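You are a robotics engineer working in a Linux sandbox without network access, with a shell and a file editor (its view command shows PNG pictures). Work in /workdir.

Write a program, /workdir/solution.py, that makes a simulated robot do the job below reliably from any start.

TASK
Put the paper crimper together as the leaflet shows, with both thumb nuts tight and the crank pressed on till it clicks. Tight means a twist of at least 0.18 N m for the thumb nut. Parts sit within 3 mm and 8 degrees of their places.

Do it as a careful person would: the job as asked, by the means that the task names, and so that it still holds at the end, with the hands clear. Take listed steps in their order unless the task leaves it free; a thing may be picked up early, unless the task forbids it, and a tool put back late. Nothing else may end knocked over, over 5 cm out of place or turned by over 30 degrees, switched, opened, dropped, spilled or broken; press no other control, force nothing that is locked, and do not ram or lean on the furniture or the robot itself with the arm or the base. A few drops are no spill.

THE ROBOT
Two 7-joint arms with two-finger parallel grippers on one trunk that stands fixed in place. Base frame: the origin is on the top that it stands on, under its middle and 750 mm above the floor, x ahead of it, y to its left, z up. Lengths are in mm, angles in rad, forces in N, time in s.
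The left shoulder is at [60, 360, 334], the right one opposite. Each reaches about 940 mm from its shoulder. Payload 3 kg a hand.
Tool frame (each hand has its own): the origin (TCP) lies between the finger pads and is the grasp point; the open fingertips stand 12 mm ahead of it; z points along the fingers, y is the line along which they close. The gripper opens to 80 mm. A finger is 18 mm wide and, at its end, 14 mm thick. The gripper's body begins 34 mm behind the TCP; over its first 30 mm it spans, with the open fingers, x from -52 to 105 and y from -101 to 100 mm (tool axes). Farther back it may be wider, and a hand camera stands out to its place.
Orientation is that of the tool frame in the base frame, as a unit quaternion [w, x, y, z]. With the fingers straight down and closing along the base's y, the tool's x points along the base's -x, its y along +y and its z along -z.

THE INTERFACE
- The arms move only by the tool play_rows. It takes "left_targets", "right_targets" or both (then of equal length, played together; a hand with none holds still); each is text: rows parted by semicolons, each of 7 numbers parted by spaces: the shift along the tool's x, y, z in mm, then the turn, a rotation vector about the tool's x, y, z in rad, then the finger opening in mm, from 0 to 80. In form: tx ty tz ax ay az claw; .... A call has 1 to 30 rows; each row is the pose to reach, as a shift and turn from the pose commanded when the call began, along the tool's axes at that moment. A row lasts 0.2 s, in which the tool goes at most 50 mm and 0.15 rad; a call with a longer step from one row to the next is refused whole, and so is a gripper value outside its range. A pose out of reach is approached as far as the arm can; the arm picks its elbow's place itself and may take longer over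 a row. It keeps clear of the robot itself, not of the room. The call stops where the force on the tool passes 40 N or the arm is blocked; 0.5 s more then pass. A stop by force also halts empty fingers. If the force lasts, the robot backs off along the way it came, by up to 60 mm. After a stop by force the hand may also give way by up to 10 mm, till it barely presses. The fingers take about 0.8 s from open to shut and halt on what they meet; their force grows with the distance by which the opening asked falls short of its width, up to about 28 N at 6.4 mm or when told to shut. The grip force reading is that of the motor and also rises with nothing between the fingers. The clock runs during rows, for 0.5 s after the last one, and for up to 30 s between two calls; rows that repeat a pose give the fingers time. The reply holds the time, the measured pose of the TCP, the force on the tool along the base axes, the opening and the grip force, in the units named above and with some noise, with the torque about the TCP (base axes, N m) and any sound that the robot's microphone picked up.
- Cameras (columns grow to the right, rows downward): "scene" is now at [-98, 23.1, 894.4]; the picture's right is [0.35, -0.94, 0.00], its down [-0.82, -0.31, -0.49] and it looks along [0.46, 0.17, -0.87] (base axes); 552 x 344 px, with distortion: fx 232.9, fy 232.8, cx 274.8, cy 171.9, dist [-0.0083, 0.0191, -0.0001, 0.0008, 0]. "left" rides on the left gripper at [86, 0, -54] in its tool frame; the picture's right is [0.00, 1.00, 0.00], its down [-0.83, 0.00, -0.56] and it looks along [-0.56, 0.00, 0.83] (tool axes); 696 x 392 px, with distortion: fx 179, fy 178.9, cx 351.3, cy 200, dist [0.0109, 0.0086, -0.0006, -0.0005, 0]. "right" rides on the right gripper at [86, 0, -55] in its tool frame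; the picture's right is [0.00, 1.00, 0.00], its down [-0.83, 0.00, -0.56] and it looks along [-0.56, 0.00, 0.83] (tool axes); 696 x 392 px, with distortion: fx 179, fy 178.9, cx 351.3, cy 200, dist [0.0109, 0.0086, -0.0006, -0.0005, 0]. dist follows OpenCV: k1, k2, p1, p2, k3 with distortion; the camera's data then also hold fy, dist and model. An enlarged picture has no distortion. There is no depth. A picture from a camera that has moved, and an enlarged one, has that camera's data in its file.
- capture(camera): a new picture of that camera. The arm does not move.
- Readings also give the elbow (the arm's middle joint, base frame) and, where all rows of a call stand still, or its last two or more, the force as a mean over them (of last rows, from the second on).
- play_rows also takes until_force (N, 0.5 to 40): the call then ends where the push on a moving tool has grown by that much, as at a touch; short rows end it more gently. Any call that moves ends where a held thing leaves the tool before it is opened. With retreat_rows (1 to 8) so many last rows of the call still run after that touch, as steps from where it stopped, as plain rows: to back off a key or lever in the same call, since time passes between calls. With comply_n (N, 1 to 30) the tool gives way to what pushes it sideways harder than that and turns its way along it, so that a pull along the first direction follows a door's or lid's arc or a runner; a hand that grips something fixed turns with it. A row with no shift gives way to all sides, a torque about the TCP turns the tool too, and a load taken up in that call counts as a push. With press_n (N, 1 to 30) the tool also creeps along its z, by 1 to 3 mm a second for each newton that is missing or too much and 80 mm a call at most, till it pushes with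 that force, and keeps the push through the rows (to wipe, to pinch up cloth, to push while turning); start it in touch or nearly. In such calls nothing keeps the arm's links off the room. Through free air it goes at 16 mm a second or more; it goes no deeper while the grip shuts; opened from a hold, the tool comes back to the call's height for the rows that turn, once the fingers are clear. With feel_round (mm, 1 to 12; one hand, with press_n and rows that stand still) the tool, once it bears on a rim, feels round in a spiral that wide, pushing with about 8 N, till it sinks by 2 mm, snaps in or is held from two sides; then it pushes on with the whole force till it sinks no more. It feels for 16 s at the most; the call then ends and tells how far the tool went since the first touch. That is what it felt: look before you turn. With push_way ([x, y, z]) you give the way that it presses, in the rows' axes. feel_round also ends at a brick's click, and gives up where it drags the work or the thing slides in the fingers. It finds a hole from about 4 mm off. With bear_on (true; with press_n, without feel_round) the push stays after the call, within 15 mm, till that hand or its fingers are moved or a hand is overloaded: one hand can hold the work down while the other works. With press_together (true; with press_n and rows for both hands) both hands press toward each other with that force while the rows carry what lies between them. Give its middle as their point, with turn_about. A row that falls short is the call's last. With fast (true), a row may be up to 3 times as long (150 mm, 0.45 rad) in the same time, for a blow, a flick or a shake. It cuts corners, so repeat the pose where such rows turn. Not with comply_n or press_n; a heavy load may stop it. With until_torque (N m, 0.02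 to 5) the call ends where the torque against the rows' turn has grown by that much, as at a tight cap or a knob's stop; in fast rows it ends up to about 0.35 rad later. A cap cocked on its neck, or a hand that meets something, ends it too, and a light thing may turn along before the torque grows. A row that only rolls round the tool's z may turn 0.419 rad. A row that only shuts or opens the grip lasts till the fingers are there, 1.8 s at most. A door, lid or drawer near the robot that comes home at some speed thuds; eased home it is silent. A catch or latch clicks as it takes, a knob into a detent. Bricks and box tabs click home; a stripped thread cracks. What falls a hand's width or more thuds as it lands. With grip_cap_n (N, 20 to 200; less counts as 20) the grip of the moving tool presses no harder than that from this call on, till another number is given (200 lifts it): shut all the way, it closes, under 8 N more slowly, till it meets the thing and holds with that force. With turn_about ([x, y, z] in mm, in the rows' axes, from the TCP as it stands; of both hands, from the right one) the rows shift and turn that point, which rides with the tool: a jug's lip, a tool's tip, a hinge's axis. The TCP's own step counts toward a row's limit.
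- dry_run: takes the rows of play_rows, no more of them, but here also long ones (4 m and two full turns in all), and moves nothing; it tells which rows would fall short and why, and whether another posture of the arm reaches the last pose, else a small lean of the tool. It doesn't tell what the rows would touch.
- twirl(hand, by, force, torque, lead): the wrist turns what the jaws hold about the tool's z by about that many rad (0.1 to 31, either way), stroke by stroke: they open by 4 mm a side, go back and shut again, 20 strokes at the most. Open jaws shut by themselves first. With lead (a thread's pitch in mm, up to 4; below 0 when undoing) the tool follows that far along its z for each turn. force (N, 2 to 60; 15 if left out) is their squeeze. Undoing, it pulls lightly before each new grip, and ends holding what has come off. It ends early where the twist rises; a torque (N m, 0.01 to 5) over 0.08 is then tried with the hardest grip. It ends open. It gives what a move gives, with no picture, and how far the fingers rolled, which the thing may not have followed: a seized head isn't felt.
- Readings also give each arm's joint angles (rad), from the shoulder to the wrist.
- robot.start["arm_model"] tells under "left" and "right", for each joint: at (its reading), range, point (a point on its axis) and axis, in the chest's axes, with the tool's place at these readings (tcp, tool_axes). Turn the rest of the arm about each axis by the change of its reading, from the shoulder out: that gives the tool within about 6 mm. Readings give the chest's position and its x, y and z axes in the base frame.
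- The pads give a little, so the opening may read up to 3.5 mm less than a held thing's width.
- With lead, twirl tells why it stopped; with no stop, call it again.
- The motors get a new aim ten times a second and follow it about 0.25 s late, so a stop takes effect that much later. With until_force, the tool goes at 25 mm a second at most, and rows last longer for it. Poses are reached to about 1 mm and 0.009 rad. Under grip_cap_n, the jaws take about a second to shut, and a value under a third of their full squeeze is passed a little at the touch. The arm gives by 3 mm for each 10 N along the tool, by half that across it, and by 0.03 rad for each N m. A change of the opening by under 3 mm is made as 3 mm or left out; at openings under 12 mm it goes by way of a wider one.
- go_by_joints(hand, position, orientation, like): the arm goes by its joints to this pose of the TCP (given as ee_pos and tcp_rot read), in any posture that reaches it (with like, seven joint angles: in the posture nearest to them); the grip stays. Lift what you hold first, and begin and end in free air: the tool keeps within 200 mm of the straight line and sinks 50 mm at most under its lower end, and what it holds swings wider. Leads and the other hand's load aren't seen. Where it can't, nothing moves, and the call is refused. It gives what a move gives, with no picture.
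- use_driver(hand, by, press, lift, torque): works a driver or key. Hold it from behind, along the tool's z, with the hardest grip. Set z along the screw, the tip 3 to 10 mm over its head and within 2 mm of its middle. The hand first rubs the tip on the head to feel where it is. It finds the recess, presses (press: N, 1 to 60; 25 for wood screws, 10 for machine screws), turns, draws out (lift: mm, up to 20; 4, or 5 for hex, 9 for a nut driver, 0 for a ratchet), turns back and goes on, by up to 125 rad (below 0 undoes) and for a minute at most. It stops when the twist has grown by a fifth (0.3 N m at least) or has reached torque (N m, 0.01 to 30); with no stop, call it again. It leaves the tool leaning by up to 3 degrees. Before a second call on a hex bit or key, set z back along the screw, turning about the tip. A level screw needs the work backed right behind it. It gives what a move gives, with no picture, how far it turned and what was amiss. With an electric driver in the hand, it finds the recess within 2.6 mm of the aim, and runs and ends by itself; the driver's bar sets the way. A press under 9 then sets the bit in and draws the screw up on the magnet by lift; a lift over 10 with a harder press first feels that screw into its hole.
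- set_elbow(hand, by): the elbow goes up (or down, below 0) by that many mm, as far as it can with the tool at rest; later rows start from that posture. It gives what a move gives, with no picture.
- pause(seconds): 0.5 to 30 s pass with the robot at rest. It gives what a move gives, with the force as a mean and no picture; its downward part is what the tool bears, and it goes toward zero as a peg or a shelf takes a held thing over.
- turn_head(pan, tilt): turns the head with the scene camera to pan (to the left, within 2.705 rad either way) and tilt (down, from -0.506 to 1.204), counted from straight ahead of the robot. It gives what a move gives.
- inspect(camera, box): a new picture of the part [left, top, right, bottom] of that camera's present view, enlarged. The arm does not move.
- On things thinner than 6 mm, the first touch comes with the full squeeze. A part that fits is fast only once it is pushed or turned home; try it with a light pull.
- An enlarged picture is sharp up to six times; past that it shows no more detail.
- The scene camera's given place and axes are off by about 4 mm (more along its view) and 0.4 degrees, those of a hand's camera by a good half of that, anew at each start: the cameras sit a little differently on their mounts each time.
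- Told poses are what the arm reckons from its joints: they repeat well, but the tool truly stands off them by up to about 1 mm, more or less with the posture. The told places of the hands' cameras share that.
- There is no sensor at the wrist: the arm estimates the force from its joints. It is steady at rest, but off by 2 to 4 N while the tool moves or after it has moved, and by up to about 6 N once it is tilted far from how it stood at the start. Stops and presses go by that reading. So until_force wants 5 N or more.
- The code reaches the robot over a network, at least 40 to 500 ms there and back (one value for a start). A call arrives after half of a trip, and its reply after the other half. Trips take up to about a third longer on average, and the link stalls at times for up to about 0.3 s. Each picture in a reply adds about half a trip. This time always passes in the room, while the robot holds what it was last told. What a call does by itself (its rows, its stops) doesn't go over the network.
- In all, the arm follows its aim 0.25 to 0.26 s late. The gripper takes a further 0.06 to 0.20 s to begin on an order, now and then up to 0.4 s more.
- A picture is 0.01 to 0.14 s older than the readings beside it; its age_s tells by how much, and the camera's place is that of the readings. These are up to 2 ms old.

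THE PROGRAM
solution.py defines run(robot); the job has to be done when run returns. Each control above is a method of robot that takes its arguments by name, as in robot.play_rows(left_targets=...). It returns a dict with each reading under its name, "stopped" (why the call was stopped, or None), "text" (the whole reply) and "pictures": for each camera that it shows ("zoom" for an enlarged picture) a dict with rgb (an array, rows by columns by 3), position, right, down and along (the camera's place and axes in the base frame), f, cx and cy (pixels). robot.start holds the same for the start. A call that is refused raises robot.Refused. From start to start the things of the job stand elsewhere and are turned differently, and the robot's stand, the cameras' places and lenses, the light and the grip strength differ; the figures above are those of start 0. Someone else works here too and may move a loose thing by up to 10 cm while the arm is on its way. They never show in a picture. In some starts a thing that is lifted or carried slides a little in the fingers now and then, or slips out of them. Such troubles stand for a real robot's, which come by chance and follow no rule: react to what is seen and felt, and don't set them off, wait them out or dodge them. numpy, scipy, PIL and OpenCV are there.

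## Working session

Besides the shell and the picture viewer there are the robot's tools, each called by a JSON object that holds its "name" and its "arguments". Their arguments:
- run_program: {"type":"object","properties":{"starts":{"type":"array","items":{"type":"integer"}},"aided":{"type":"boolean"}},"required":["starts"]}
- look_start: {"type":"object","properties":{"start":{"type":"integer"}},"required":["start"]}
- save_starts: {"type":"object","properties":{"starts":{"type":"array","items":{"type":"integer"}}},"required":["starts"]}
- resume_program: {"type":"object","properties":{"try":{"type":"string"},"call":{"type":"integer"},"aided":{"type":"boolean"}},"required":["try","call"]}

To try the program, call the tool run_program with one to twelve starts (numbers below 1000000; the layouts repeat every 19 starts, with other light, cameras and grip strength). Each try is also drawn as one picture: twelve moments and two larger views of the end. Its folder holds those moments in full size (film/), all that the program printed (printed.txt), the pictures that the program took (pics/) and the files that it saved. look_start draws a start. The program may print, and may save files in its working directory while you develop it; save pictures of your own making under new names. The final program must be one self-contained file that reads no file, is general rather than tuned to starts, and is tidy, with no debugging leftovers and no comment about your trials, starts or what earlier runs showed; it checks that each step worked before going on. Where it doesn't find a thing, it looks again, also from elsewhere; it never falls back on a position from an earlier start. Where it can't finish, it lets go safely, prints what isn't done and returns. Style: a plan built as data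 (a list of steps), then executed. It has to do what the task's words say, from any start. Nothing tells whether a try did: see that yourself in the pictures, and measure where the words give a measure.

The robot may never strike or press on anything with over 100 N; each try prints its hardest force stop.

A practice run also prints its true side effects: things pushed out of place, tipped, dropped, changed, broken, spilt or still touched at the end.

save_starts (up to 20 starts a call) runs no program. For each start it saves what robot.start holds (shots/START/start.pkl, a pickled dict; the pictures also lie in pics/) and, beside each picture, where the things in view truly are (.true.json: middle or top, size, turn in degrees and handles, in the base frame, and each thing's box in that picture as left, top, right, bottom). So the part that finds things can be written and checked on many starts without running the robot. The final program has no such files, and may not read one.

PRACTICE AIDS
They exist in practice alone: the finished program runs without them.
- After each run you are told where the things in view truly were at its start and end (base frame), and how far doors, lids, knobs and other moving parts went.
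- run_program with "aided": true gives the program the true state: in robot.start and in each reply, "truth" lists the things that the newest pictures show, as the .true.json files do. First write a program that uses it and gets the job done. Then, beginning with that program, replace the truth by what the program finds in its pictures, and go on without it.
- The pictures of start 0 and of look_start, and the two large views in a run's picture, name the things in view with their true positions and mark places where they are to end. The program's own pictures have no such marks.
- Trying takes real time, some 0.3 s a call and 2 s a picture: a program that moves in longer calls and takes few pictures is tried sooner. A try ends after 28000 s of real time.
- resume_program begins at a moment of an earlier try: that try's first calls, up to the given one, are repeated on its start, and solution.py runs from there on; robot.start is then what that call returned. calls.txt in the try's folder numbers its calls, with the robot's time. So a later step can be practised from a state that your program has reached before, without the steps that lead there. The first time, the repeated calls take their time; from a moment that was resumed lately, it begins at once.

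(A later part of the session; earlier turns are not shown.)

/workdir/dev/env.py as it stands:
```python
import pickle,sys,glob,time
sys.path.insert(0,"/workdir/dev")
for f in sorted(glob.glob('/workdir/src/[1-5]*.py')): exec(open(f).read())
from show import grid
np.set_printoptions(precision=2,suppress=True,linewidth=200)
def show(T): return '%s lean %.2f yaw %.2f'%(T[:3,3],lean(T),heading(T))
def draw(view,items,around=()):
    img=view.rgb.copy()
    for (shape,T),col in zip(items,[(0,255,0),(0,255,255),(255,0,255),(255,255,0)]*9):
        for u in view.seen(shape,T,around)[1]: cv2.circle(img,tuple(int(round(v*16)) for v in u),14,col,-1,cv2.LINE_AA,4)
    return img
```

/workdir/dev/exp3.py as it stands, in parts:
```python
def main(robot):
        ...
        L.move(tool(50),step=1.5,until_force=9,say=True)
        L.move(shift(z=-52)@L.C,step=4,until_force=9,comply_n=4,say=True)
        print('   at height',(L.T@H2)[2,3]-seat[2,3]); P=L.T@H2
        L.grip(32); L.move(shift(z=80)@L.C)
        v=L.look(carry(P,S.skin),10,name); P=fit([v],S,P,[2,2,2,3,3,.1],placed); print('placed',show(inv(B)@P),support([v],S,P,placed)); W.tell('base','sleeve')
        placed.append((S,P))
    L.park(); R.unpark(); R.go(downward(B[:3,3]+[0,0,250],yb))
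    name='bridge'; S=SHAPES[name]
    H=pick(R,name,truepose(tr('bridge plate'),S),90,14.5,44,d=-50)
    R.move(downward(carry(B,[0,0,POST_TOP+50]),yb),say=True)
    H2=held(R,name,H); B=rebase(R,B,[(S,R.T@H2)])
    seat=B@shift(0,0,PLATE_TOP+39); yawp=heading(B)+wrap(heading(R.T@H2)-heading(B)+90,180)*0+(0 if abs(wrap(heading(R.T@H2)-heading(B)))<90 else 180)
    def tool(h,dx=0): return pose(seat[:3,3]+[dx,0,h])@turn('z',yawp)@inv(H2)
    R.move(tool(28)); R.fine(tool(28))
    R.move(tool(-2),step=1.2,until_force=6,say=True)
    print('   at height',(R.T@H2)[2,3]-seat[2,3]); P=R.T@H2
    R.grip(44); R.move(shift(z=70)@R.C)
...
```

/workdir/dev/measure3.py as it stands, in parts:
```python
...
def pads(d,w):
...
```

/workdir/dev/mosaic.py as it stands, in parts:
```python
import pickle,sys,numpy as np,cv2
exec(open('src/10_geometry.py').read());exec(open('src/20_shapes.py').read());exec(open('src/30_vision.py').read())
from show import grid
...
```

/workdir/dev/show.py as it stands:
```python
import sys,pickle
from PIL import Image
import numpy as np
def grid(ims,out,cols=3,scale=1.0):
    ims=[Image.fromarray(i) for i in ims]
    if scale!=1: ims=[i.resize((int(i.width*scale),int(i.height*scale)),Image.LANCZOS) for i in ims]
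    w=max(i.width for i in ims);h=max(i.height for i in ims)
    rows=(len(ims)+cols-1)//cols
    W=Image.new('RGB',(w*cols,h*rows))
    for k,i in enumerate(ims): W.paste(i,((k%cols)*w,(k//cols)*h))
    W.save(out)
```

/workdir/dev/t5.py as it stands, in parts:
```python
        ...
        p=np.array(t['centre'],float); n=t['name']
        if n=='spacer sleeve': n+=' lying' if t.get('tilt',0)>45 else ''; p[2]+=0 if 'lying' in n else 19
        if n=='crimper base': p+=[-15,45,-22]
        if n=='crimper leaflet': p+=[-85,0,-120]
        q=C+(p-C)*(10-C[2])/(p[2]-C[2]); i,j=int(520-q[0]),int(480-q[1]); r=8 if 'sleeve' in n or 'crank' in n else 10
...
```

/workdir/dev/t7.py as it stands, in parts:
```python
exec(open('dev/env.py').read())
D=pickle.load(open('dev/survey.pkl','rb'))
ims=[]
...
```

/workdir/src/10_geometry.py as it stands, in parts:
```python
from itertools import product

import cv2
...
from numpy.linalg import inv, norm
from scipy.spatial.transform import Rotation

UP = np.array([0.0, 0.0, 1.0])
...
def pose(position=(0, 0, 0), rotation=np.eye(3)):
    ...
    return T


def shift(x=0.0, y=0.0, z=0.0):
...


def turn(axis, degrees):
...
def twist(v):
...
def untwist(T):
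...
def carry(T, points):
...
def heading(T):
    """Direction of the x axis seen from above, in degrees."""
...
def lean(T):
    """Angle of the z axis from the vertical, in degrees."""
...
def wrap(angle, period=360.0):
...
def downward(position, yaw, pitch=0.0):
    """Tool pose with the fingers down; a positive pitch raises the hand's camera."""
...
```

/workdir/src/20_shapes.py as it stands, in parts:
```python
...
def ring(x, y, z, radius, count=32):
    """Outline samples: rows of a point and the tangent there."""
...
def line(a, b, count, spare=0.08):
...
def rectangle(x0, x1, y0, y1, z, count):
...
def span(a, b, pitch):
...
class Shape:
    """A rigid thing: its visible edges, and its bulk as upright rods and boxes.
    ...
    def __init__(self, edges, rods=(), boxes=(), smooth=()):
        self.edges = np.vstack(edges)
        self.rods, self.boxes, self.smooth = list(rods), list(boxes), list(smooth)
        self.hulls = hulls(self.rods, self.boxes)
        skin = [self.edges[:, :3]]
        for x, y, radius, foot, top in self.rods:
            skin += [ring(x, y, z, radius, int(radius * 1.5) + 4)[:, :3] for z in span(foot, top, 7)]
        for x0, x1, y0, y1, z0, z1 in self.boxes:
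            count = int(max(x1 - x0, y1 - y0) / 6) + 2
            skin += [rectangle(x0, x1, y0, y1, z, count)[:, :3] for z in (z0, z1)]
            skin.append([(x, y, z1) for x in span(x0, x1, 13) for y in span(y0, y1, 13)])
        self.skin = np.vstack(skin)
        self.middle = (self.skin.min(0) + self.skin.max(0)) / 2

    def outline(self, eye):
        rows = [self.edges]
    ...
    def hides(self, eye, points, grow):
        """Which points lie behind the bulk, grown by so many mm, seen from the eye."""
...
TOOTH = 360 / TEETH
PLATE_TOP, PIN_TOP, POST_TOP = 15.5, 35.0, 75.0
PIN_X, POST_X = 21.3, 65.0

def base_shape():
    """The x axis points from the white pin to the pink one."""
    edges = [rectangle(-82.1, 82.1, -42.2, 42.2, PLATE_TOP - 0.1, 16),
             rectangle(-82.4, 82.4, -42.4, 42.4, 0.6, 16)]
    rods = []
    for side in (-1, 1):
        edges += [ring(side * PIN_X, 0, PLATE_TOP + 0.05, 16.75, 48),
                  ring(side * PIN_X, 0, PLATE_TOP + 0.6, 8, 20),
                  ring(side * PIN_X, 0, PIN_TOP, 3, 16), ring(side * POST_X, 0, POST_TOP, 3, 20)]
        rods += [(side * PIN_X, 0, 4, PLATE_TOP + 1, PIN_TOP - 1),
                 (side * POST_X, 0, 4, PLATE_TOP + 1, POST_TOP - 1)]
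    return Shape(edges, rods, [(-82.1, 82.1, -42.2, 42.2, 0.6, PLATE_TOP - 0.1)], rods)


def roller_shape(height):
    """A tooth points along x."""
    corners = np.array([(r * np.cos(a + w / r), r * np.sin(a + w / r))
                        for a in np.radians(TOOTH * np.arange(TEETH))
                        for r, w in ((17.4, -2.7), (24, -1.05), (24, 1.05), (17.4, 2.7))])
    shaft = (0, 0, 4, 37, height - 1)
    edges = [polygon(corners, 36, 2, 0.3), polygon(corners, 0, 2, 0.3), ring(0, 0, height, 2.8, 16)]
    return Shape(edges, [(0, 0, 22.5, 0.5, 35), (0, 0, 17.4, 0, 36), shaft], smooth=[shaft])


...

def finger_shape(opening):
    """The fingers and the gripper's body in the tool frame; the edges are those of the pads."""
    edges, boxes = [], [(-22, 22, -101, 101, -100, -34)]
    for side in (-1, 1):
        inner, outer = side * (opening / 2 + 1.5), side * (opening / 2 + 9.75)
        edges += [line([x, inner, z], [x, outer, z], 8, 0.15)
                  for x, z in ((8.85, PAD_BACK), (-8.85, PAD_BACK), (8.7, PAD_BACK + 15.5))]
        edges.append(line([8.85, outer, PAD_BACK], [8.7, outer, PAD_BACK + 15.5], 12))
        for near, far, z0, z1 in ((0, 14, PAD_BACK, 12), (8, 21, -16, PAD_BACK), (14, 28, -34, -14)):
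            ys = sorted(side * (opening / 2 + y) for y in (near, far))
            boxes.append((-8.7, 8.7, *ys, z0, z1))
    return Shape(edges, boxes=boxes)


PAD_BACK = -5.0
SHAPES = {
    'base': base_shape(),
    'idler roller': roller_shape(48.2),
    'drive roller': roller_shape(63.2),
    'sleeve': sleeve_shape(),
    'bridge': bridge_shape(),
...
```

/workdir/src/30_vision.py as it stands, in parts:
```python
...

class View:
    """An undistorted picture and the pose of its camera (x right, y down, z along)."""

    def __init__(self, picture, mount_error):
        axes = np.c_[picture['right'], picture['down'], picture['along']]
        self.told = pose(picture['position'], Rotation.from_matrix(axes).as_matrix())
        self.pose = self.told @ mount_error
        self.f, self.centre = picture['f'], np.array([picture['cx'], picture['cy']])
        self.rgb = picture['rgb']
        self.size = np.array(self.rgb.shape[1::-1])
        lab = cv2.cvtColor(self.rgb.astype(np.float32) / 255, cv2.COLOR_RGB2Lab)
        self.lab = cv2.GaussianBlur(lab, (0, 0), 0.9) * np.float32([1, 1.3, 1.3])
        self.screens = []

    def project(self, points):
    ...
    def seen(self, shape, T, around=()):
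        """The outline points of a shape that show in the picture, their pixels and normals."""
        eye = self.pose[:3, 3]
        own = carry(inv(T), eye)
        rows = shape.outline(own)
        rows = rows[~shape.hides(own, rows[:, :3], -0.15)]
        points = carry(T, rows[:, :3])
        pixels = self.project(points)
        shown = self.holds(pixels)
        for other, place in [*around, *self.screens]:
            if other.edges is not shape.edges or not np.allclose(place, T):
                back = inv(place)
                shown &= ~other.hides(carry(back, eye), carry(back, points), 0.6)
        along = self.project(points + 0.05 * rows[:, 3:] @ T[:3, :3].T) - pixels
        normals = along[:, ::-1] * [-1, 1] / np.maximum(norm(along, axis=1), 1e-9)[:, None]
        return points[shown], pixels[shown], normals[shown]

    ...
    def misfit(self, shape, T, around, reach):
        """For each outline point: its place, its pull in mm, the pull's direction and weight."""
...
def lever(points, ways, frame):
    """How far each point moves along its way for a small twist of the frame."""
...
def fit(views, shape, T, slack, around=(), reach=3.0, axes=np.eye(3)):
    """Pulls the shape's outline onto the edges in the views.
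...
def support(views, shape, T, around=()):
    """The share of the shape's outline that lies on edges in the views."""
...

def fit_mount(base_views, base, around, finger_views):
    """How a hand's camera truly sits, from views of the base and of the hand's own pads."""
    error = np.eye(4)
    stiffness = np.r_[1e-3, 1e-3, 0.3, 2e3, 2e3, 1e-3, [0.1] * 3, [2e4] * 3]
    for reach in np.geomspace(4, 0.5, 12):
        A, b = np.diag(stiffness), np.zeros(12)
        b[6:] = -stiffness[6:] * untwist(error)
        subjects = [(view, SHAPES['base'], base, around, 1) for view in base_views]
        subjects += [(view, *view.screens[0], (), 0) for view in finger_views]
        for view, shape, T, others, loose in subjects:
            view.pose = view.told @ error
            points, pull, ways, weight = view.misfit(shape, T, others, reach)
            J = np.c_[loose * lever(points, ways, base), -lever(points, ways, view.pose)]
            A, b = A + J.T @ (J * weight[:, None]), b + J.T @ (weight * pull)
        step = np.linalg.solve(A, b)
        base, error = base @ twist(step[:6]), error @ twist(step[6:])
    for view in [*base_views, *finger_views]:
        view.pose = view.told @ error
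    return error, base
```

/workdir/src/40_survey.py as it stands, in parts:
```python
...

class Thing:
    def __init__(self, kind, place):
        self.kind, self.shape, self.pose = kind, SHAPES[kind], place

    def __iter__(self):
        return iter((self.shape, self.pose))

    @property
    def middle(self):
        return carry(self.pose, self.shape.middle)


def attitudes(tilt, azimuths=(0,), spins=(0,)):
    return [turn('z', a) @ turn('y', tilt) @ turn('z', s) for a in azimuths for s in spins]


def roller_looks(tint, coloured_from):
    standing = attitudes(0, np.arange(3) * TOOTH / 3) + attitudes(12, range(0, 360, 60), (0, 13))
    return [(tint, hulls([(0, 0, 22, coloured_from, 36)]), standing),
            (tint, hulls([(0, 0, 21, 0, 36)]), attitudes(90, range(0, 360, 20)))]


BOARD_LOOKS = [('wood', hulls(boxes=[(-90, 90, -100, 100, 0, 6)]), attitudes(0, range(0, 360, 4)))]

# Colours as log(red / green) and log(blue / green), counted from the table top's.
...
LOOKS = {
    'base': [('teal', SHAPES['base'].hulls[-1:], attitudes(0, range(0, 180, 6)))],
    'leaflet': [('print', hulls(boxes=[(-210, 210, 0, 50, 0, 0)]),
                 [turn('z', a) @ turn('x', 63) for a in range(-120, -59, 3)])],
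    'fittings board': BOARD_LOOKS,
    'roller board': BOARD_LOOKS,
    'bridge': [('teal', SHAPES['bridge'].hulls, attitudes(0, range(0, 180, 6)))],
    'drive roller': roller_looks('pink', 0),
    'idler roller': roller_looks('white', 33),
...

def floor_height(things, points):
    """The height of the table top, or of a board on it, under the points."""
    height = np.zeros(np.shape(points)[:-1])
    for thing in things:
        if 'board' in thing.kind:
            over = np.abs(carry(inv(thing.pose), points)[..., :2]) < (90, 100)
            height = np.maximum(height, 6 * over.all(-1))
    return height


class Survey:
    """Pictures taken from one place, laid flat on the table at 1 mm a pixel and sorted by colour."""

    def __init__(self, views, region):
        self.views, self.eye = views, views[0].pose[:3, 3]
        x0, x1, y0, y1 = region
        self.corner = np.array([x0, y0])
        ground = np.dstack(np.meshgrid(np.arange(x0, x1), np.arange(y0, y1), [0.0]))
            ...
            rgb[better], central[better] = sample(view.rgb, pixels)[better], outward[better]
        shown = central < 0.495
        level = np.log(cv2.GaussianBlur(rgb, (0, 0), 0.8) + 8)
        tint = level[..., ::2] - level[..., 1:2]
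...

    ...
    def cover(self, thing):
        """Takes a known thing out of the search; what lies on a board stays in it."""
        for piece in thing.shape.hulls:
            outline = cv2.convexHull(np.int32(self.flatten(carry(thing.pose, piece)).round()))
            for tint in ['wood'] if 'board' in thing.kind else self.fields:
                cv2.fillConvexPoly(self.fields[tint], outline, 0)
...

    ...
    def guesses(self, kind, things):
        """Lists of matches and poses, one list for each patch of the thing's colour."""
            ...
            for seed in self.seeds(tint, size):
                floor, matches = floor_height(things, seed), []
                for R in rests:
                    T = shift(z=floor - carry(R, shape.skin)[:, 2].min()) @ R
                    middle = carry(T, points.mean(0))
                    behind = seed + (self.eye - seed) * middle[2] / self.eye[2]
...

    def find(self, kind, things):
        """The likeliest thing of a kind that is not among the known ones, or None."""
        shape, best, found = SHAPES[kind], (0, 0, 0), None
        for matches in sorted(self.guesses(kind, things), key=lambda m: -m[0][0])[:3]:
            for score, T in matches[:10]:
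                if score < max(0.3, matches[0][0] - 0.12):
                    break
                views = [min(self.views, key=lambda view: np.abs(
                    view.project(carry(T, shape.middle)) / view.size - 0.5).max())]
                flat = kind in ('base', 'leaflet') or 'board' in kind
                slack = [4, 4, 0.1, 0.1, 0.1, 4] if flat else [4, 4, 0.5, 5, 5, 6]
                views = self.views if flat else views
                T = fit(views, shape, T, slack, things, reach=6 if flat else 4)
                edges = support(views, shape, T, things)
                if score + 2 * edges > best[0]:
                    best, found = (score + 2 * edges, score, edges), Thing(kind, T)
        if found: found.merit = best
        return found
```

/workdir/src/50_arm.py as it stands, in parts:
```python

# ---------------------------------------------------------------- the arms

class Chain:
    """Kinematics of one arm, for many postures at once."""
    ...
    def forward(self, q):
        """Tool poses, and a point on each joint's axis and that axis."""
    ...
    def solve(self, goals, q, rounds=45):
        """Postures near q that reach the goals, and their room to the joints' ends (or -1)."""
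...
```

```bash
cd /workdir && python3 - <<'EOF'
import re
def sub(path, old, new):
    s=open(path).read(); assert s.count(old)==1,(path,old,s.count(old)); open(path,'w').write(s.replace(old,new))
sub('src/10_geometry.py',"from itertools import product\n",'''"""Puts the paper crimper together with a two-armed robot.

The scene camera finds the parts by colour and outline; the hands' cameras then measure them
and the base from close by. Every grasp is chosen by reach and clearance, every insertion is
guarded by force, and every step is checked. PLAN, at the end, lists the steps.
"""
from collections import namedtuple
from functools import lru_cache
from itertools import product
''')
s=open('src/20_shapes.py').read()
s=s.replace('''        self.middle = (self.skin.min(0) + self.skin.max(0)) / 2
''','''        self.middle = (self.skin.min(0) + self.skin.max(0)) / 2
        self.radius = norm(self.skin - self.middle, axis=1).max()
''')
a=s.index('def base_shape'); b=s.index('def roller_shape')
s=s[:a]+'''def base_shape(straight_edges=True):
    """The x axis points from the white pin to the pink one."""
    edges, rods = [], []
    for side in (-1, 1):
        edges += [ring(side * PIN_X, 0, PLATE_TOP + 0.05, 16.75, 40),
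                  ring(side * PIN_X, 0, PLATE_TOP + 0.6, 8, 20),
                  ring(side * PIN_X, 0, PIN_TOP, 3, 20), ring(side * POST_X, 0, POST_TOP, 3, 32)]
        rods += [(side * PIN_X, 0, 4, PLATE_TOP + 1, PIN_TOP - 1),
                 (side * POST_X, 0, 4, PLATE_TOP + 1, POST_TOP - 1)]
    if straight_edges:
        edges += [rectangle(-82.1, 82.1, -42.2, 42.2, PLATE_TOP - 0.1, 16),
                  rectangle(-82.4, 82.4, -42.4, 42.4, 0.6, 16)]
    plate = (-82.1, 82.1, -42.2, 42.2, 0.6, PLATE_TOP - 0.1)
    return Shape(edges, rods, [plate], rods if straight_edges else ())


'''+s[b:]
a=s.index('def finger_shape'); b=s.index('SHAPES = {')
s=s[:a]+'''PAD_BACK, PAD_TIP, PAD_HALF = -5.0, 13.5, 9.0


@lru_cache(maxsize=None)
def finger_shape(opening):
    """The fingers and the gripper's body in the tool frame; the edges are those of the pads."""
    edges, boxes = [], [(-22, 22, -101, 101, -100, -34)]
    for side in (-1, 1):
        inner, outer = side * (opening / 2 + 1.5), side * (opening / 2 + 9.75)
        edges += [line([x, inner, z], [x, outer, z], 8, 0.15)
                  for x, z in ((8.85, PAD_BACK), (-8.85, PAD_BACK), (8.7, PAD_BACK + 15.5))]
        edges.append(line([8.85, outer, PAD_BACK], [8.7, outer, PAD_BACK + 15.5], 12))
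        for near, far, z0, z1 in ((0, 14, PAD_BACK, PAD_TIP), (8, 21, -16, PAD_BACK),
                                  (14, 28, -34, -14)):
            ys = sorted(side * (opening / 2 + y) for y in (near, far))
            boxes.append((-8.7, 8.7, *ys, z0, z1))
    return Shape(edges, boxes=boxes)


@lru_cache(maxsize=None)
def hand_shape(opening):
    """The fingers and the body, with the plug on one side of it and the camera on the other."""
    fingers = finger_shape(opening)
    return Shape([fingers.edges], boxes=fingers.boxes + [(-52, -20, -20, 20, -100, -48),
                                                         (20, 106, -35, 35, -100, -42)])


BASE_CIRCLES = base_shape(straight_edges=False)
'''+s[b:]
open('src/20_shapes.py','w').write(s)

s=open('src/30_vision.py').read()
a=s.index('class View'); b=s.index('        self.f, self.centre = picture')
s=s[:a]+'''def camera_pose(picture):
    """The camera's x runs to the right, its y down and its z along the view."""
    axes = np.c_[picture['right'], picture['down'], picture['along']]
    return pose(picture['position'], Rotation.from_matrix(axes).as_matrix())


class View:
    """An undistorted picture, the pose of its camera, and what screens things from it."""

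    def __init__(self, picture, offset=(0, 0, 0), mount_error=np.eye(4)):
        self.told = pose(offset) @ camera_pose(picture)
        self.pose = self.told @ mount_error
'''+s[b:]
s=s.replace('''            if other.edges is not shape.edges or not np.allclose(place, T):
                back = inv(place)
                shown &= ~other.hides(carry(back, eye), carry(back, points), 0.6)
''','''            back = inv(place)
            shown &= ~other.hides(carry(back, eye), carry(back, points), 0.6)
''')
a=s.index('def fit_mount')
s=s[:a]+'''def fit_mount(base_views, base, around, pad_view):
    """How a hand's camera truly sits, from views of the base and of the hand's own pads."""
    error = np.eye(4)
    stiffness = np.r_[1e-3, 1e-3, 0.3, 2e3, 2e3, 1e-3, [0.1] * 3, [2e4] * 3]
    for reach in np.geomspace(4, 0.5, 14):
        A, b = np.diag(stiffness), np.zeros(12)
        b[6:] = -stiffness[6:] * untwist(error)
        marks = SHAPES['base'] if reach > 1.5 else BASE_CIRCLES
        subjects = [(view, marks, base, around, 1) for view in base_views]
        for view, shape, T, others, loose in subjects + [(pad_view, *pad_view.screens[0], (), 0)]:
            view.pose = view.told @ error
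            points, pull, ways, weight = view.misfit(shape, T, others, reach)
            J = np.c_[loose * lever(points, ways, base), -lever(points, ways, view.pose)]
            A, b = A + J.T @ (J * weight[:, None]), b + J.T @ (weight * pull)
        step = np.linalg.solve(A, b)
        base, error = base @ twist(step[:6]), error @ twist(step[6:])
    return error, base
'''
s=s.replace('''def fit_mount(base_views, base, around, pad_view):''','''def fit_mount(base_views, base, pad_view, pads):''')
s=s.replace('''(view, marks, base, around, 1) for view in base_views]
        for view, shape, T, others, loose in subjects + [(pad_view, *pad_view.screens[0], (), 0)]:''','''(view, marks, base, 1) for view in base_views] + [(pad_view, *pads, 0)]
        for view, shape, T, loose in subjects:''').replace("view.misfit(shape, T, others, reach)\n            J = np.c_","view.misfit(shape, T, (), reach)\n            J = np.c_")
open('src/30_vision.py','w').write(s)

s=open('src/40_survey.py').read()
a=s.index('class Thing'); b=s.index('def attitudes')
s=s[:a]+'''class Thing:
    """`rivals` are other ways in which it may lie; `seat` is its pose on the base, once mounted."""

    def __init__(self, kind, place):
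        self.kind, self.shape, self.pose = kind, SHAPES[kind], place
        self.rivals, self.seat = [], None

    def __iter__(self):
        return iter((self.shape, self.pose))

    @property
    def middle(self):
        return carry(self.pose, self.shape.middle)

    @property
    def skin(self):
        return carry(self.pose, self.shape.skin)

    def neighbours(self, things, gap=50):
        return [other for other in things if other is not self and other.kind != 'leaflet'
                and norm(other.middle - self.middle) < other.shape.radius + self.shape.radius + gap]


'''+s[b:]
a=s.index('def floor_height'); b=s.index('class Survey')
s=s[:a]+'''INVENTORY = [*LOOKS, 'thumb nut', 'sleeve']

# Flat things that others may lie on: half their length and width, and their height.
SLABS = {'base': (82.5, 42.5, PLATE_TOP), 'roller board': (90, 100, 6), 'fittings board': (90, 100, 6)}
CRADLE_TOP = 18
WORK_AREA = (60, 540, -440, 500)


def floor_height(things, points, grow=0.0):
    """The height of the table top, or of a slab on it, under the points."""
    height = np.zeros(np.shape(points)[:-1])
    for thing in things:
        if thing.kind in SLABS:
            *halves, top = SLABS[thing.kind]
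            over = np.abs(carry(inv(thing.pose), points)[..., :2]) < np.add(halves, grow)
            height = np.maximum(height, top * over.all(-1))
    return height


'''+s[b:]
s=s.replace("def __init__(self, views, region):","def __init__(self, views):").replace("x0, x1, y0, y1 = region","x0, x1, y0, y1 = WORK_AREA")
s=s.replace('''what lies on a board stays in it."""''','''what lies on a slab stays in it."""''')
s=s.replace("for tint in ['wood'] if 'board' in thing.kind else self.fields:","for tint in [LOOKS[thing.kind][0][0]] if thing.kind in SLABS else self.fields:")
s=s.replace('''                floor, matches = floor_height(things, seed), []
''','''                floor, matches = floor_height(things, seed), []
                if kind == 'bridge' and floor:
                    floor = CRADLE_TOP
''')
a=s.index('    def find(self')
s=s[:a]+'''    def find(self, kind, things):
        """The likeliest thing of a kind that is not among the known ones, or None."""
        best, found = 0, None
        for matches in sorted(self.guesses(kind, things), key=lambda m: -m[0][0])[:3]:
            for score, T in matches[:10]:
                if score < max(0.3, matches[0][0] - 0.12):
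                    break
                thing = Thing(kind, T)
                around = thing.neighbours(things)
                if kind in SLABS or kind == 'leaflet':
                    views, slack, reach = self.views, [4, 4, 0.1, 0.1, 0.1, 4], 6
                else:
                    views = [min(self.views, key=lambda view: np.abs(
                        view.project(thing.middle) / view.size - 0.5).max())]
                    slack, reach = [4, 4, 0.5, 5, 5, 6], 4
                thing.pose = fit(views, thing.shape, T, slack, around, reach)
                edges = support(views, *thing, around)
                if score + edges > 1 and score + 2 * edges > best:
                    thing.rivals = [inv(thing.pose) @ rival for _, rival in matches[:18]]
                    best, found = score + 2 * edges, thing
        return found

    def pinker_end(self, base):
        """+1 where the base's x axis points to the pink pin, else -1."""
        shares = [self.share('pink', carry(base, ring(x, 0, PLATE_TOP, 12)[:, :3]))
                  for x in (-PIN_X, PIN_X)]
        return 1 if shares[1] > shares[0] else -1


def upright(T):
    return pose(T[:3, 3]) @ turn('z', heading(T))


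def locate(views, thing, things):
    """Measures a thing's pose in close views from two sides; tells whether it is there."""
    shape, around = thing.shape, thing.neighbours(things)
    tilt, rivals = (0.1, []) if thing.kind in SLABS else (6, thing.rivals)
    starts = [thing.pose] + [thing.pose @ rival for rival in rivals]
    aside = [pose(step) @ T for step in ring(0, 0, 0, 9, 8)[:, :3] for T in starts[:4]]
    fits = []
    for batch in (starts, aside):
        poses = [fit(views, shape, T, [6, 6, 2, tilt, tilt, 10], around, 5) for T in batch]
        fits += [(support(views, shape, T, around), T) for T in poses]
        share, T = max(fits, key=lambda entry: entry[0])
        if share > 0.55:
            break
    if share < 0.42:
        return False
    if lean(T) < 2:
        T = fit(views, shape, upright(T), [2, 2, 2, 0.01, 0.01, 5], around, 1)
    thing.pose, thing.rivals = T, []
    return True
'''
open('src/40_survey.py','w').write(s)
EOF
cat > dev/t6.py <<'EOF'
exec(open('dev/env.py').read())
D=pickle.load(open('dev/survey.pkl','rb'))
TN={'base':'crimper base','leaflet':'crimper leaflet','bridge':'bridge plate','sleeve':'spacer sleeve'}
OUT={}
for s in map(int,sys.argv[1:]):
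    t1=t0=time.time(); vs=[View(z) for z in D[s]['tiles']]; S=Survey(vs); things=[]; ln='%d'%s
    for kind in INVENTORY:
            th=S.find(kind,things)
            if th is None: ln+='|%s MISSING'%kind; continue
            tr=[t for t in D[s]['truth'] if t['name']==TN.get(kind,kind)]
            t=min(tr,key=lambda t:norm(th.middle[:2]-t['centre'][:2])) if tr else None
            p=th.skin; mid=(p.min(0)+p.max(0))/2
            if kind=='base':
                off=(mid[:2]-t['centre'][:2])
                if S.pinker_end(th.pose)<0: th.pose=th.pose@turn('z',180)
                ln+=' yaw %.0f'%heading(th.pose)
            e=norm(mid[:2]-t['centre'][:2]-off) if t else 0
            if e>4: ln+='|%s e%.0f'%(kind,e)
            if t and abs(wrap(lean(th.pose)-t.get('tilt',0),180))>8 and kind!='leaflet': ln+='|%s t%.0f/%.0f'%(kind,lean(th.pose),t.get('tilt',0))
            things.append(th); S.cover(th)
    t2=time.time()-t1
    for kind in list(LOOKS)[4:]:
        th=S.find(kind,things)
        if th: ln+='|FALSE %s %s'%(kind,th.middle.round())
    print(ln,'%.1fs'%t2); OUT[s]=[(t.kind,pose([*-off,0])@t.pose,t.rivals) for t in things]
pickle.dump(OUT,open('dev/found.pkl','wb'))
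EOF
python3 dev/t6.py $(seq 0 18)
```

```text
0 yaw -90 4.4s
1 yaw -84|leaflet e27 4.2s
2 yaw -90|leaflet e26|thumb nut t20/7|sleeve t103/90|FALSE idler roller [68.  4. 24.] 3.6s
3 yaw -78|leaflet e28|thumb nut e4|thumb nut t31/0 4.2s
4 yaw -92|leaflet e25 4.1s
5 yaw -90|leaflet e34 3.6s
6 yaw -84|leaflet e28|crank e5|thumb nut e5|thumb nut t27/0|thumb nut t25/0 4.4s
7 yaw -91|leaflet e27|FALSE idler roller [67.  0. 24.] 3.8s
8 yaw -85|leaflet e26|FALSE idler roller [ 75. -14.  24.] 4.1s
9 yaw -91|leaflet e28 3.7s
10 yaw -88|leaflet e26|sleeve e4 3.8s
11 yaw -94|leaflet e28|sleeve t103/90 4.1s
12 yaw -90|leaflet e27 4.2s
13 yaw -90|leaflet e27 4.0s
14 yaw -90|leaflet e26|sleeve t103/90|FALSE idler roller [69.  9. 24.] 4.2s
15 yaw -88|leaflet e28|sleeve t79/90 3.7s
16 yaw 84|leaflet e25|idler roller e4|sleeve e4 4.4s
17 yaw -87|leaflet e27|FALSE idler roller [69.  7. 24.] 4.3s
18 yaw -87|leaflet e25|FALSE idler roller [72.  6. 24.] 4.1s
```

```bash
cd /workdir && python3 - <<'EOF'
s=open('src/40_survey.py').read()
s=s.replace("        shown = central < 0.495\n","        shown = (central < 0.495) & (norm(ground, axis=2) > MAST_SHADOW)\n")
s=s.replace("WORK_AREA = (60, 540, -440, 500)\n","WORK_AREA = (60, 540, -440, 500)\nMAST_SHADOW = 110\n")
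open('src/40_survey.py','w').write(s)
s=open('src/50_arm.py').read()
s=s.replace("# ---------------------------------------------------------------- the arms\n",'''
# ---------------------------------------------------------------- the robot

class Setback(Exception):
    """Something went wrong that a new look and a new attempt may mend."""


class Link:
    """The robot's controls and its newest readings."""

    def __init__(self, robot):
        self.robot, self.readings = robot, robot.start

    def call(self, control, **arguments):
        try:
            reply = getattr(self.robot, control)(**arguments)
        except self.robot.Refused as refusal:
            raise Setback(f'{control} was refused: {refusal}') from None
        if 'left_ee_pos' in reply:
            self.readings = reply
        return reply


class Camera:
    def __init__(self, link, name):
        picture = link.readings['pictures'][name]
        self.link, self.name = link, name
        self.f, self.centre = picture['f'], np.array([picture['cx'], picture['cy']])
        self.size = np.array(picture['rgb'].shape[1::-1])
        self.offset, self.mount_error = np.zeros(3), np.eye(4)

    def enlarge(self, place, points, margin):
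        """A view that frames the points, with the camera at that place."""
        local = carry(inv(place), points)
        depth = np.maximum(local[:, 2:], 10)
        pixels = self.f * local[:, :2] / depth + self.centre
        spare = margin * self.f / depth.mean()
        low, high = pixels.min(0) - spare, pixels.max(0) + spare
        half = self.size / 2 * np.clip(((high - low) / self.size).max(), 1 / 6, 1)
        middle = np.clip((low + high) / 2, half, self.size - half)
        box = [int(round(edge)) for edge in (*(middle - half), *(middle + half))]
        reply = self.link.call('inspect', camera=self.name, box=box)
        return View(reply['pictures']['zoom'], self.offset, self.mount_error)

''')
s+='''

def rows_text(rows):
    return ';'.join(' '.join(f'{value:.4f}' for value in row) for row in rows)


class Arm:
    """One arm, its hand's camera, and the thing that it holds (`load`, at `hold` in the tool frame).

    Rows count from the pose last commanded, so that pose is kept in `aim`.
    """

    def __init__(self, link, side):
        self.link, self.side = link, side
        self.chain, self.camera = Chain(link.readings, side), Camera(link, side)
        self.mount = inv(self.tool) @ camera_pose(link.readings['pictures'][side])
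        self.aim, self.opening = self.tool, 80
        self.load, self.hold = None, None

    def read(self, name):
        return self.link.readings[f'{self.side}_{name}']

    @property
    def tool(self):
        w, *xyz = self.read('tcp_rot')
        return pose(self.read('ee_pos') + self.camera.offset,
                    Rotation.from_quat([*xyz, w]).as_matrix())

    @property
    def posture(self):
        return np.array(self.read('joint angles'))

    @property
    def parked(self):
        return np.abs(self.posture - PARKED).max() < 0.35

    def settle(self, reply, aim):
        """Takes in a move's reply; tells whether the move ran to its end."""
        complete = not reply['stopped'] and 'out of reach' not in reply['text']
        lag = untwist(inv(self.tool) @ aim)
        most = np.repeat([0.7, 0.006], 3) * (1 if norm(self.read('ft_force')) < 6 else 10)
        self.aim = self.tool @ twist(np.clip(lag, -most, most) * complete)
        if self.load:
            self.load.pose = self.tool @ self.hold
            if self.read('width') < 4:
                lost, self.load = self.load, None
                raise Setback(f'the {lost.kind} is no longer in the hand')
        return complete

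    def play(self, rows, **options):
        reply = self.link.call('play_rows', **{f'{self.side}_targets': rows_text(rows)}, **options)
        self.opening = rows[-1][6]
        complete = self.settle(reply, self.aim @ twist(np.array(rows[-1][:6])))
        if 'press_n' in options:
            self.aim = self.tool
        return complete

    def move(self, goal, step=45, **options):
        """Goes straight to the goal, by so many mm a row; tells whether it got there."""
        while True:
            way = untwist(inv(self.aim) @ goal)
            angle = 0.41 if norm(way[:5]) < 1e-6 else 0.14
            count = max(1, int(np.ceil(max(norm(way[:3]) / step, norm(way[3:]) / angle))))
            rows = [[*way * k / count, self.opening] for k in range(1, min(count, 30) + 1)]
            if not self.play(rows, **options):
                return False
            if count <= 30:
                return True

    def can_move(self, goal):
        rows = rows_text([[*untwist(inv(self.aim) @ goal), self.opening]])
        reply = self.link.call('dry_run', **{f'{self.side}_targets': rows})
        return 'would fall short' not in reply['text']

    def roll(self, angle, advance=0.0, **options):
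        """Turns about the tool's z and advances along it."""
        count = int(np.ceil(abs(angle) / 0.41))
        return self.play([[0, 0, advance * k / count, 0, 0, angle * k / count, self.opening]
                          for k in range(1, count + 1)], **options)

    def set_fingers(self, opening):
        self.play([[0, 0, 0, 0, 0, 0, opening]] * 2)
        return self.read('width')

    def go(self, posture, goal=None):
        """Goes by the joints to a posture; the goal, if given, is the tool's exact pose there."""
        goal = self.chain.forward(np.array([posture]))[0][0] if goal is None else goal
        *xyz, w = Rotation.from_matrix(goal[:3, :3]).as_quat().tolist()
        reply = self.link.call('go_by_joints', hand=self.side, like=list(map(float, posture)),
                               position=(goal[:3, 3] - self.camera.offset).tolist(),
                               orientation=[w, *xyz])
        if not self.settle(reply, goal):
            raise Setback(f'the {self.side} arm was stopped on its way')

    def look(self, points, margin):
        view = self.camera.enlarge(self.tool @ self.mount, points, margin)
        view.screens = [(finger_shape(round(self.read('width'), 1)), self.tool)]
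        view.screens += [tuple(self.load)] if self.load else []
        return view


def folded(swing, roll=0.0):
    """A posture with the hand high up and near the shoulder."""
    return np.array([swing, -0.6, 0, 2.42, 0, 1.32, roll])


PARKED = folded(-2.3)
'''
open('src/50_arm.py','w').write(s)
EOF
cat > src/60_plan.py <<'EOF'


# ---------------------------------------------------------------- choosing ways for the arms

Way = namedtuple('Way', 'cost index goal posture')
NO_WAY = Way(np.inf, None, None, None)
FLOOR_GAP = 1.0


def balls(points, radius):
    return np.c_[points, np.broadcast_to(radius, len(points))]


def limb_balls(chain, postures):
    """Balls that fill the arm from the elbow to the hand, for each posture."""
    tools, joints, _ = chain.forward(postures)
    elbow, wrist = joints[:, 3], joints[:, 4]
    stem = [tools[:, :3, 3] - back * tools[:, :3, 2] for back in (140, 190, 240)]
    centres = [elbow + (wrist - elbow) * share for share in (0, 0.25, 0.5, 0.75, 1)] + stem
    radii = np.tile([70, 62, 58, 55, 62, 50, 50, 50], (len(postures), 1))
    return np.dstack([np.stack(centres, 1), radii])


def thing_balls(thing):
    if thing.kind in SLABS:
        return balls(thing.skin[thing.shape.skin[:, 2] > SLABS[thing.kind][2] + 1], 0)
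    if thing.kind != 'leaflet':
        return balls(thing.skin, 0)
    # What stands behind the leaflet's line is not surveyed, so that line is kept as a wall.
    wall = [(x, 50, z) for x in span(-620, 620, 22) for z in span(0, 200, 22) if abs(x) > 210]
    return np.vstack([balls(thing.skin, 8), balls(carry(upright(thing.pose), wall), 10)])


class Room:
    """What an arm has to keep clear of: the things, the robot's columns and the other arm."""

    def __init__(self, arm, other_posture, other, things, shunned):
        self.arm, self.things, self.shunned = arm, things, shunned
        foot = arm.chain.points[0] * [1, 1, 0]
        self.own_column = balls([foot + z * UP for z in span(0, 334, 25)], 100)
        self.balls = np.vstack([
            balls([(0, 0, z) for z in span(0, 850, 30)], 65), self.own_column * [1, -1, 1, 1],
            limb_balls(other.chain, np.array([other_posture]))[0] + [0, 0, 0, 30],
            *map(thing_balls, things)])

    def floor_gap(self, points):
        low = points[points[:, 2] < points[:, 2].min() + PLATE_TOP]
        return (low[:, 2] - floor_height(self.things, low, grow=1.5)).min()

    def bulk_gap(self, shape, T):
        """The least distance from a shape's boxes and rods to anything but the floor."""
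        every = np.vstack([self.balls, self.own_column])
        near = every[norm(every[:, :3] - carry(T, shape.middle), axis=1) - every[:, 3]
                     < shape.radius + 20]
        local, gap = carry(inv(T), near[:, :3]), 20.0
        beyond = [np.maximum(box[0::2] - local, local - box[1::2]) for box in shape.boxes]
        beyond += [np.c_[norm(local[:, :2] - (x, y), axis=1) - radius,
                         np.maximum(foot - local[:, 2], local[:, 2] - top)]
                   for x, y, radius, foot, top in shape.rods]
        for out in beyond:
            distance = norm(np.maximum(out, 0), axis=1) + np.minimum(out.max(1), 0) - near[:, 3]
            gap = distance.min(initial=gap)
        return gap

    def hand_gap(self, T, opening):
        hand = hand_shape(round(opening))
        if self.floor_gap(carry(T, hand.skin)) < FLOOR_GAP - 0.1:
            return -1.0
        return self.bulk_gap(hand, T)

    def load_gap(self, T):
        if not self.arm.load:
            return 20.0
        shape, place = self.arm.load.shape, T @ self.arm.hold
        return min(self.bulk_gap(shape, place), self.floor_gap(carry(place, shape.skin)))

    def limb_gap(self, posture):
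        limb = limb_balls(self.arm.chain, posture[None])[0]
        gaps = cdist(limb[:, :3], self.balls[:, :3]) - limb[:, 3:] - self.balls[:, 3]
        return min(gaps.min(), (limb[:, 2] - limb[:, 3]).min())

    def route_gap(self, postures, opening):
        """The least clearance while the joints turn steadily from posture to posture."""
        steps = np.vstack([np.linspace(a, b, int(np.abs(b - a).max() / 0.08) + 2)
                           for a, b in zip(postures, postures[1:])])
        return min(min(self.hand_gap(T, opening), self.load_gap(T), self.limb_gap(posture))
                   for T, posture in zip(self.arm.chain.forward(steps)[0], steps))

    def postures(self, paths, seeds):
        """For each path and seed: the postures along the path and their room to the joints' ends."""
        chain, count = self.arm.chain, len(seeds)
        q, postures, rooms = np.tile(seeds, (len(paths), 1)), [], []
        for goals in np.repeat(paths, count, 0).swapaxes(0, 1):
            q, room = chain.solve(goals, q, 14 if postures else 36)
            postures.append(q)
            rooms.append(room)
        return (np.stack(postures, 1).reshape(len(paths), count, -1, 7),
                np.min(rooms, 0).reshape(len(paths), count))

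    def best(self, paths, opening, costs=0.0, seeds=None):
        """The easiest of the paths. Each lists tool poses, from the innermost to where it is entered."""
        paths = np.array(paths)
        gaps = np.array([self.path_gap(path, opening) for path in paths])
        costs = costs + 0.25 * np.maximum(8 - gaps, 0) + [5 * self.shuns(path[-1]) for path in paths]
        kept = np.flatnonzero(gaps > 0.7)
        if not len(kept):
            return NO_WAY
        if seeds is None:
            out = paths[kept[0], 0, :3, 3] - self.arm.chain.points[0]
            swing = np.arctan2(out[1], out[0]) * self.arm.chain.axes[0, 2]
            seeds = [[swing, 0, 0, 2.2, twisted, 1, roll]
                     for twisted in (0, -1.5, 1.5) for roll in (-2.6, -0.8, 1)]
        postures, rooms = self.postures(paths[kept], seeds)
        entry = postures[:, :, -1]
        costs = (costs[kept, None] + 4 * np.maximum(0.55 - rooms, 0)
                 + np.abs(entry) @ [0, 0, 0.2, 0, 0.1, 0, 0]
                 + 0.04 * np.abs(entry - self.arm.posture).max(2))
        costs[rooms < 0.05] = np.inf
        best = NO_WAY
        for at in zip(*np.unravel_index(costs.argsort(None), costs.shape)):
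            if costs[at] >= best.cost:
                break
            gap = min(map(self.limb_gap, postures[at]))
            cost = costs[at] + 0.05 * max(25 - gap, 0)
            if gap > 3 and cost < best.cost:
                best = Way(cost, kept[at[0]], paths[kept[at[0]], -1], entry[at])
        return best

    def path_gap(self, path, opening):
        gap = self.load_gap(path[-1])
        for T in path:
            gap = gap if gap <= 0 else min(gap, self.hand_gap(T, opening))
        return gap

    def shuns(self, goal):
        return any(side == self.arm.side and norm(untwist(inv(T) @ goal) * np.repeat([1, 100], 3)) < 35
                   for side, T in self.shunned)

    def over_floor(self, T, opening):
        """The tool pose, raised a little if its fingers would touch the floor."""
        lack = FLOOR_GAP - self.floor_gap(carry(T, hand_shape(round(opening)).skin))
        return shift(z=np.clip(lack, 0, 3.5)) @ T


# ---------------------------------------------------------------- how the parts are held and seated

Grip = namedtuple('Grip', 'tool cost')
Part = namedtuple('Part', 'width turns spins grips contact guided seat home phase')
Part.__doc__ = """How a kind of part is handled; the heights are those of its foot over the table.

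`turns` leave it looking the same, and it may go on turned by any of `spins`. Coming down, it may
first touch at `contact`, can be let go from `guided` on, and is at rest at `seat`; it counts as
placed under `home`. Its x axis then points `phase` degrees from the base's.
"""


def spins(step):
    return [turn('z', angle) for angle in np.arange(0, 359, step)]


def either_way_up(turns, height):
    return turns + [shift(z=height) @ turn('x', 180) @ T for T in turns]


def grip(height, pitch=0, depth=0.0, azimuth=0.0):
    """The tool aims at the part's axis at that height, and its TCP stops `depth` short of it."""
    return Grip(downward((0, 0, height), azimuth, pitch) @ shift(z=-depth), abs(pitch) / 45)


def side_grip(height, pitch, radius, azimuth=0.0):
    """For a round part that lies on its side: as deep as the floor lets the fingers go."""
    slant = np.radians(90 - abs(pitch))
    depth = PAD_TIP + PAD_HALF * np.tan(slant) - (radius - FLOOR_GAP - 0.3) / np.cos(slant)
    return grip(height, pitch, max(depth, 0), azimuth)


def hub_grip(pitch, azimuth):
    """For a crank that lies flat: one finger passes just under its arm."""
    slant = np.radians(90 - abs(pitch))
    return side_grip(17.7 - 5.3 * np.tan(slant) - PAD_HALF / np.cos(slant), pitch, 9, azimuth)


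SIDE_PITCHES = (75, -75, 60, -60, -45, 90)
BETWEEN_TEETH = 90 + TOOTH / 2
ROLLER_GRIPS = ([grip(34 - abs(p) / 8, p, 0, BETWEEN_TEETH) for p in (0, 18, -18, 35, -35)]
                + [side_grip(22, p, 23, BETWEEN_TEETH) for p in SIDE_PITCHES])
SLEEVE_GRIPS = ([grip(33), grip(30, 25), grip(30, -25)]
                + [side_grip(24, p, 9) for p in SIDE_PITCHES])
BRIDGE_GRIPS = [grip(4, p, 10.5) for p in (0, 15, -15)]
NUT_GRIPS = [grip(9.5, p, 7.5) for p in (0, 18, -18, 35, -35, *SIDE_PITCHES)]
CRANK_GRIPS = ([grip(24, azimuth=a) for a in (0, 180)]
               + [hub_grip(p, a) for p in SIDE_PITCHES for a in (90, -90)])

PARTS = {
    'idler roller': Part(46, spins(TOOTH), spins(TOOTH), ROLLER_GRIPS, 35, 27, 16.1, 17.5, 0),
    'drive roller': Part(46, spins(TOOTH), spins(TOOTH), ROLLER_GRIPS, 52.1, 27, 16.1, 17.5, TOOTH / 2),
    'sleeve': Part(18, either_way_up(spins(15), 39), spins(15), SLEEVE_GRIPS, 75, 60, 15.5, 17, 0),
    'bridge': Part(28, either_way_up(spins(180), 8), spins(180), BRIDGE_GRIPS, 79.3, 60, 54.5, 56, 0),
    'thumb nut': Part(27, spins(15), spins(15), NUT_GRIPS, 75, 72, 70.7, 72.5, 0),
    'crank': Part(18, spins(360), spins(TOOTH), CRANK_GRIPS, 79.3, 75.5, 65.3, 77, TOOTH / 2),
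}
FINGER_PLAY = 9
CARRY_HEIGHT = 100


def way_to_pick(room, thing, held_by):
    """The way to take a thing with a grip, and the tool's pose at the grasp."""
    opening = PARTS[thing.kind].width + FINGER_PLAY
    grasps = [thing.pose @ T @ held_by.tool for T in PARTS[thing.kind].turns]
    grasps = [room.over_floor(T, opening) for T in grasps if T[2, 2] < -0.5]
    paths = [[T, shift(z=35) @ T, shift(z=CARRY_HEIGHT) @ T, T @ shift(z=-28), T @ shift(z=-65)]
             for T in grasps]
    slants = np.array([4 * abs(T[2, 1]) * (lean(thing.pose) > 20) for T in grasps])
    way = room.best(paths, opening, slants) if paths else NO_WAY
    return way, None if way is NO_WAY else grasps[way.index]


def way_to_seat(room, kind, hold, seats):
    """The way to lower a held part onto one of its seats, and the part's pose when it is let go."""
    part = PARTS[kind]
    opening, tool = part.width + FINGER_PLAY, inv(hold)
    releases, paths = [], []
    for seat in seats:
        for drop in span(0, part.guided - part.seat, 3):
            if room.hand_gap(shift(z=drop) @ seat @ tool, opening) > 1.5:
                break
        releases.append(shift(z=drop) @ seat)
        T, rise = releases[-1] @ tool, CARRY_HEIGHT - releases[-1][2, 3]
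        paths.append([T, T @ shift(z=-25), shift(z=rise / 2) @ T, shift(z=rise) @ T])
    drops = np.array([release[2, 3] - part.seat for release in releases])
    way = room.best(paths, opening, 0.03 * drops)
    return way, None if way is NO_WAY else releases[way.index]


def way_to_rest(room, thing, hold):
    """The way to put a held thing down on a free spot, upright if it can, and its pose there."""
    spots = np.array([(x, y, 0) for x in span(170, 350, 15) for y in span(-260, 260, 15)])
    spots[:, 2] = floor_height(room.things, spots, -thing.shape.radius - 10)
    spots = spots[(spots[:, 2] == floor_height(room.things, spots, thing.shape.radius + 10))
                  & (spots[:, 2] < PLATE_TOP)]
    freedom, rests, costs = (cdist(spots, room.balls[:, :3]) - room.balls[:, 3]).min(1), [], []
    for _ in range(4):
        spot = spots[freedom.argmax()]
        freedom[norm(spots - spot, axis=1) < 70] = -1
        for attitude, cost in ((np.eye(4), 0), (pose(rotation=thing.lay[:3, :3]), 3)):
            for R in (spin @ attitude for spin in spins(45)):
                under = carry(R, thing.shape.middle) * [1, 1, 0] + carry(R, thing.shape.skin).min(0) * UP
                rests.append(pose(spot - under + 0.5 * UP) @ R)
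                costs.append(cost + 10 * (room.bulk_gap(thing.shape, rests[-1]) < 5))
    paths = [[T, T @ shift(z=-25), shift(z=CARRY_HEIGHT) @ T] for T in np.array(rests) @ inv(hold)]
    way = room.best(paths, PARTS[thing.kind].width + FINGER_PLAY, np.array(costs, float))
    return way, None if way is NO_WAY else rests[way.index]


def way_to_look(room, point, rolls, height=100):
    """The way to hover over a point with room for the rolls, in degrees, of the hand."""
    pitches = np.repeat([0, 20, -20], 12)
    hovers = [downward(point, 30 * k, pitch) @ shift(z=-height) for k, pitch in enumerate(pitches)]
    paths = [[T @ turn('z', roll) for roll in (*rolls[::-1], 0)] for T in hovers]
    return room.best(paths, 70, np.abs(pitches) / 20)
EOF
sed -i 's/^from scipy.spatial.transform import Rotation/from scipy.spatial.distance import cdist\nfrom scipy.spatial.transform import Rotation/' src/10_geometry.py
sed -i 's/\[1-5\]\*.py/[1-7]*.py/' dev/env.py
```

```text
(no output)
```

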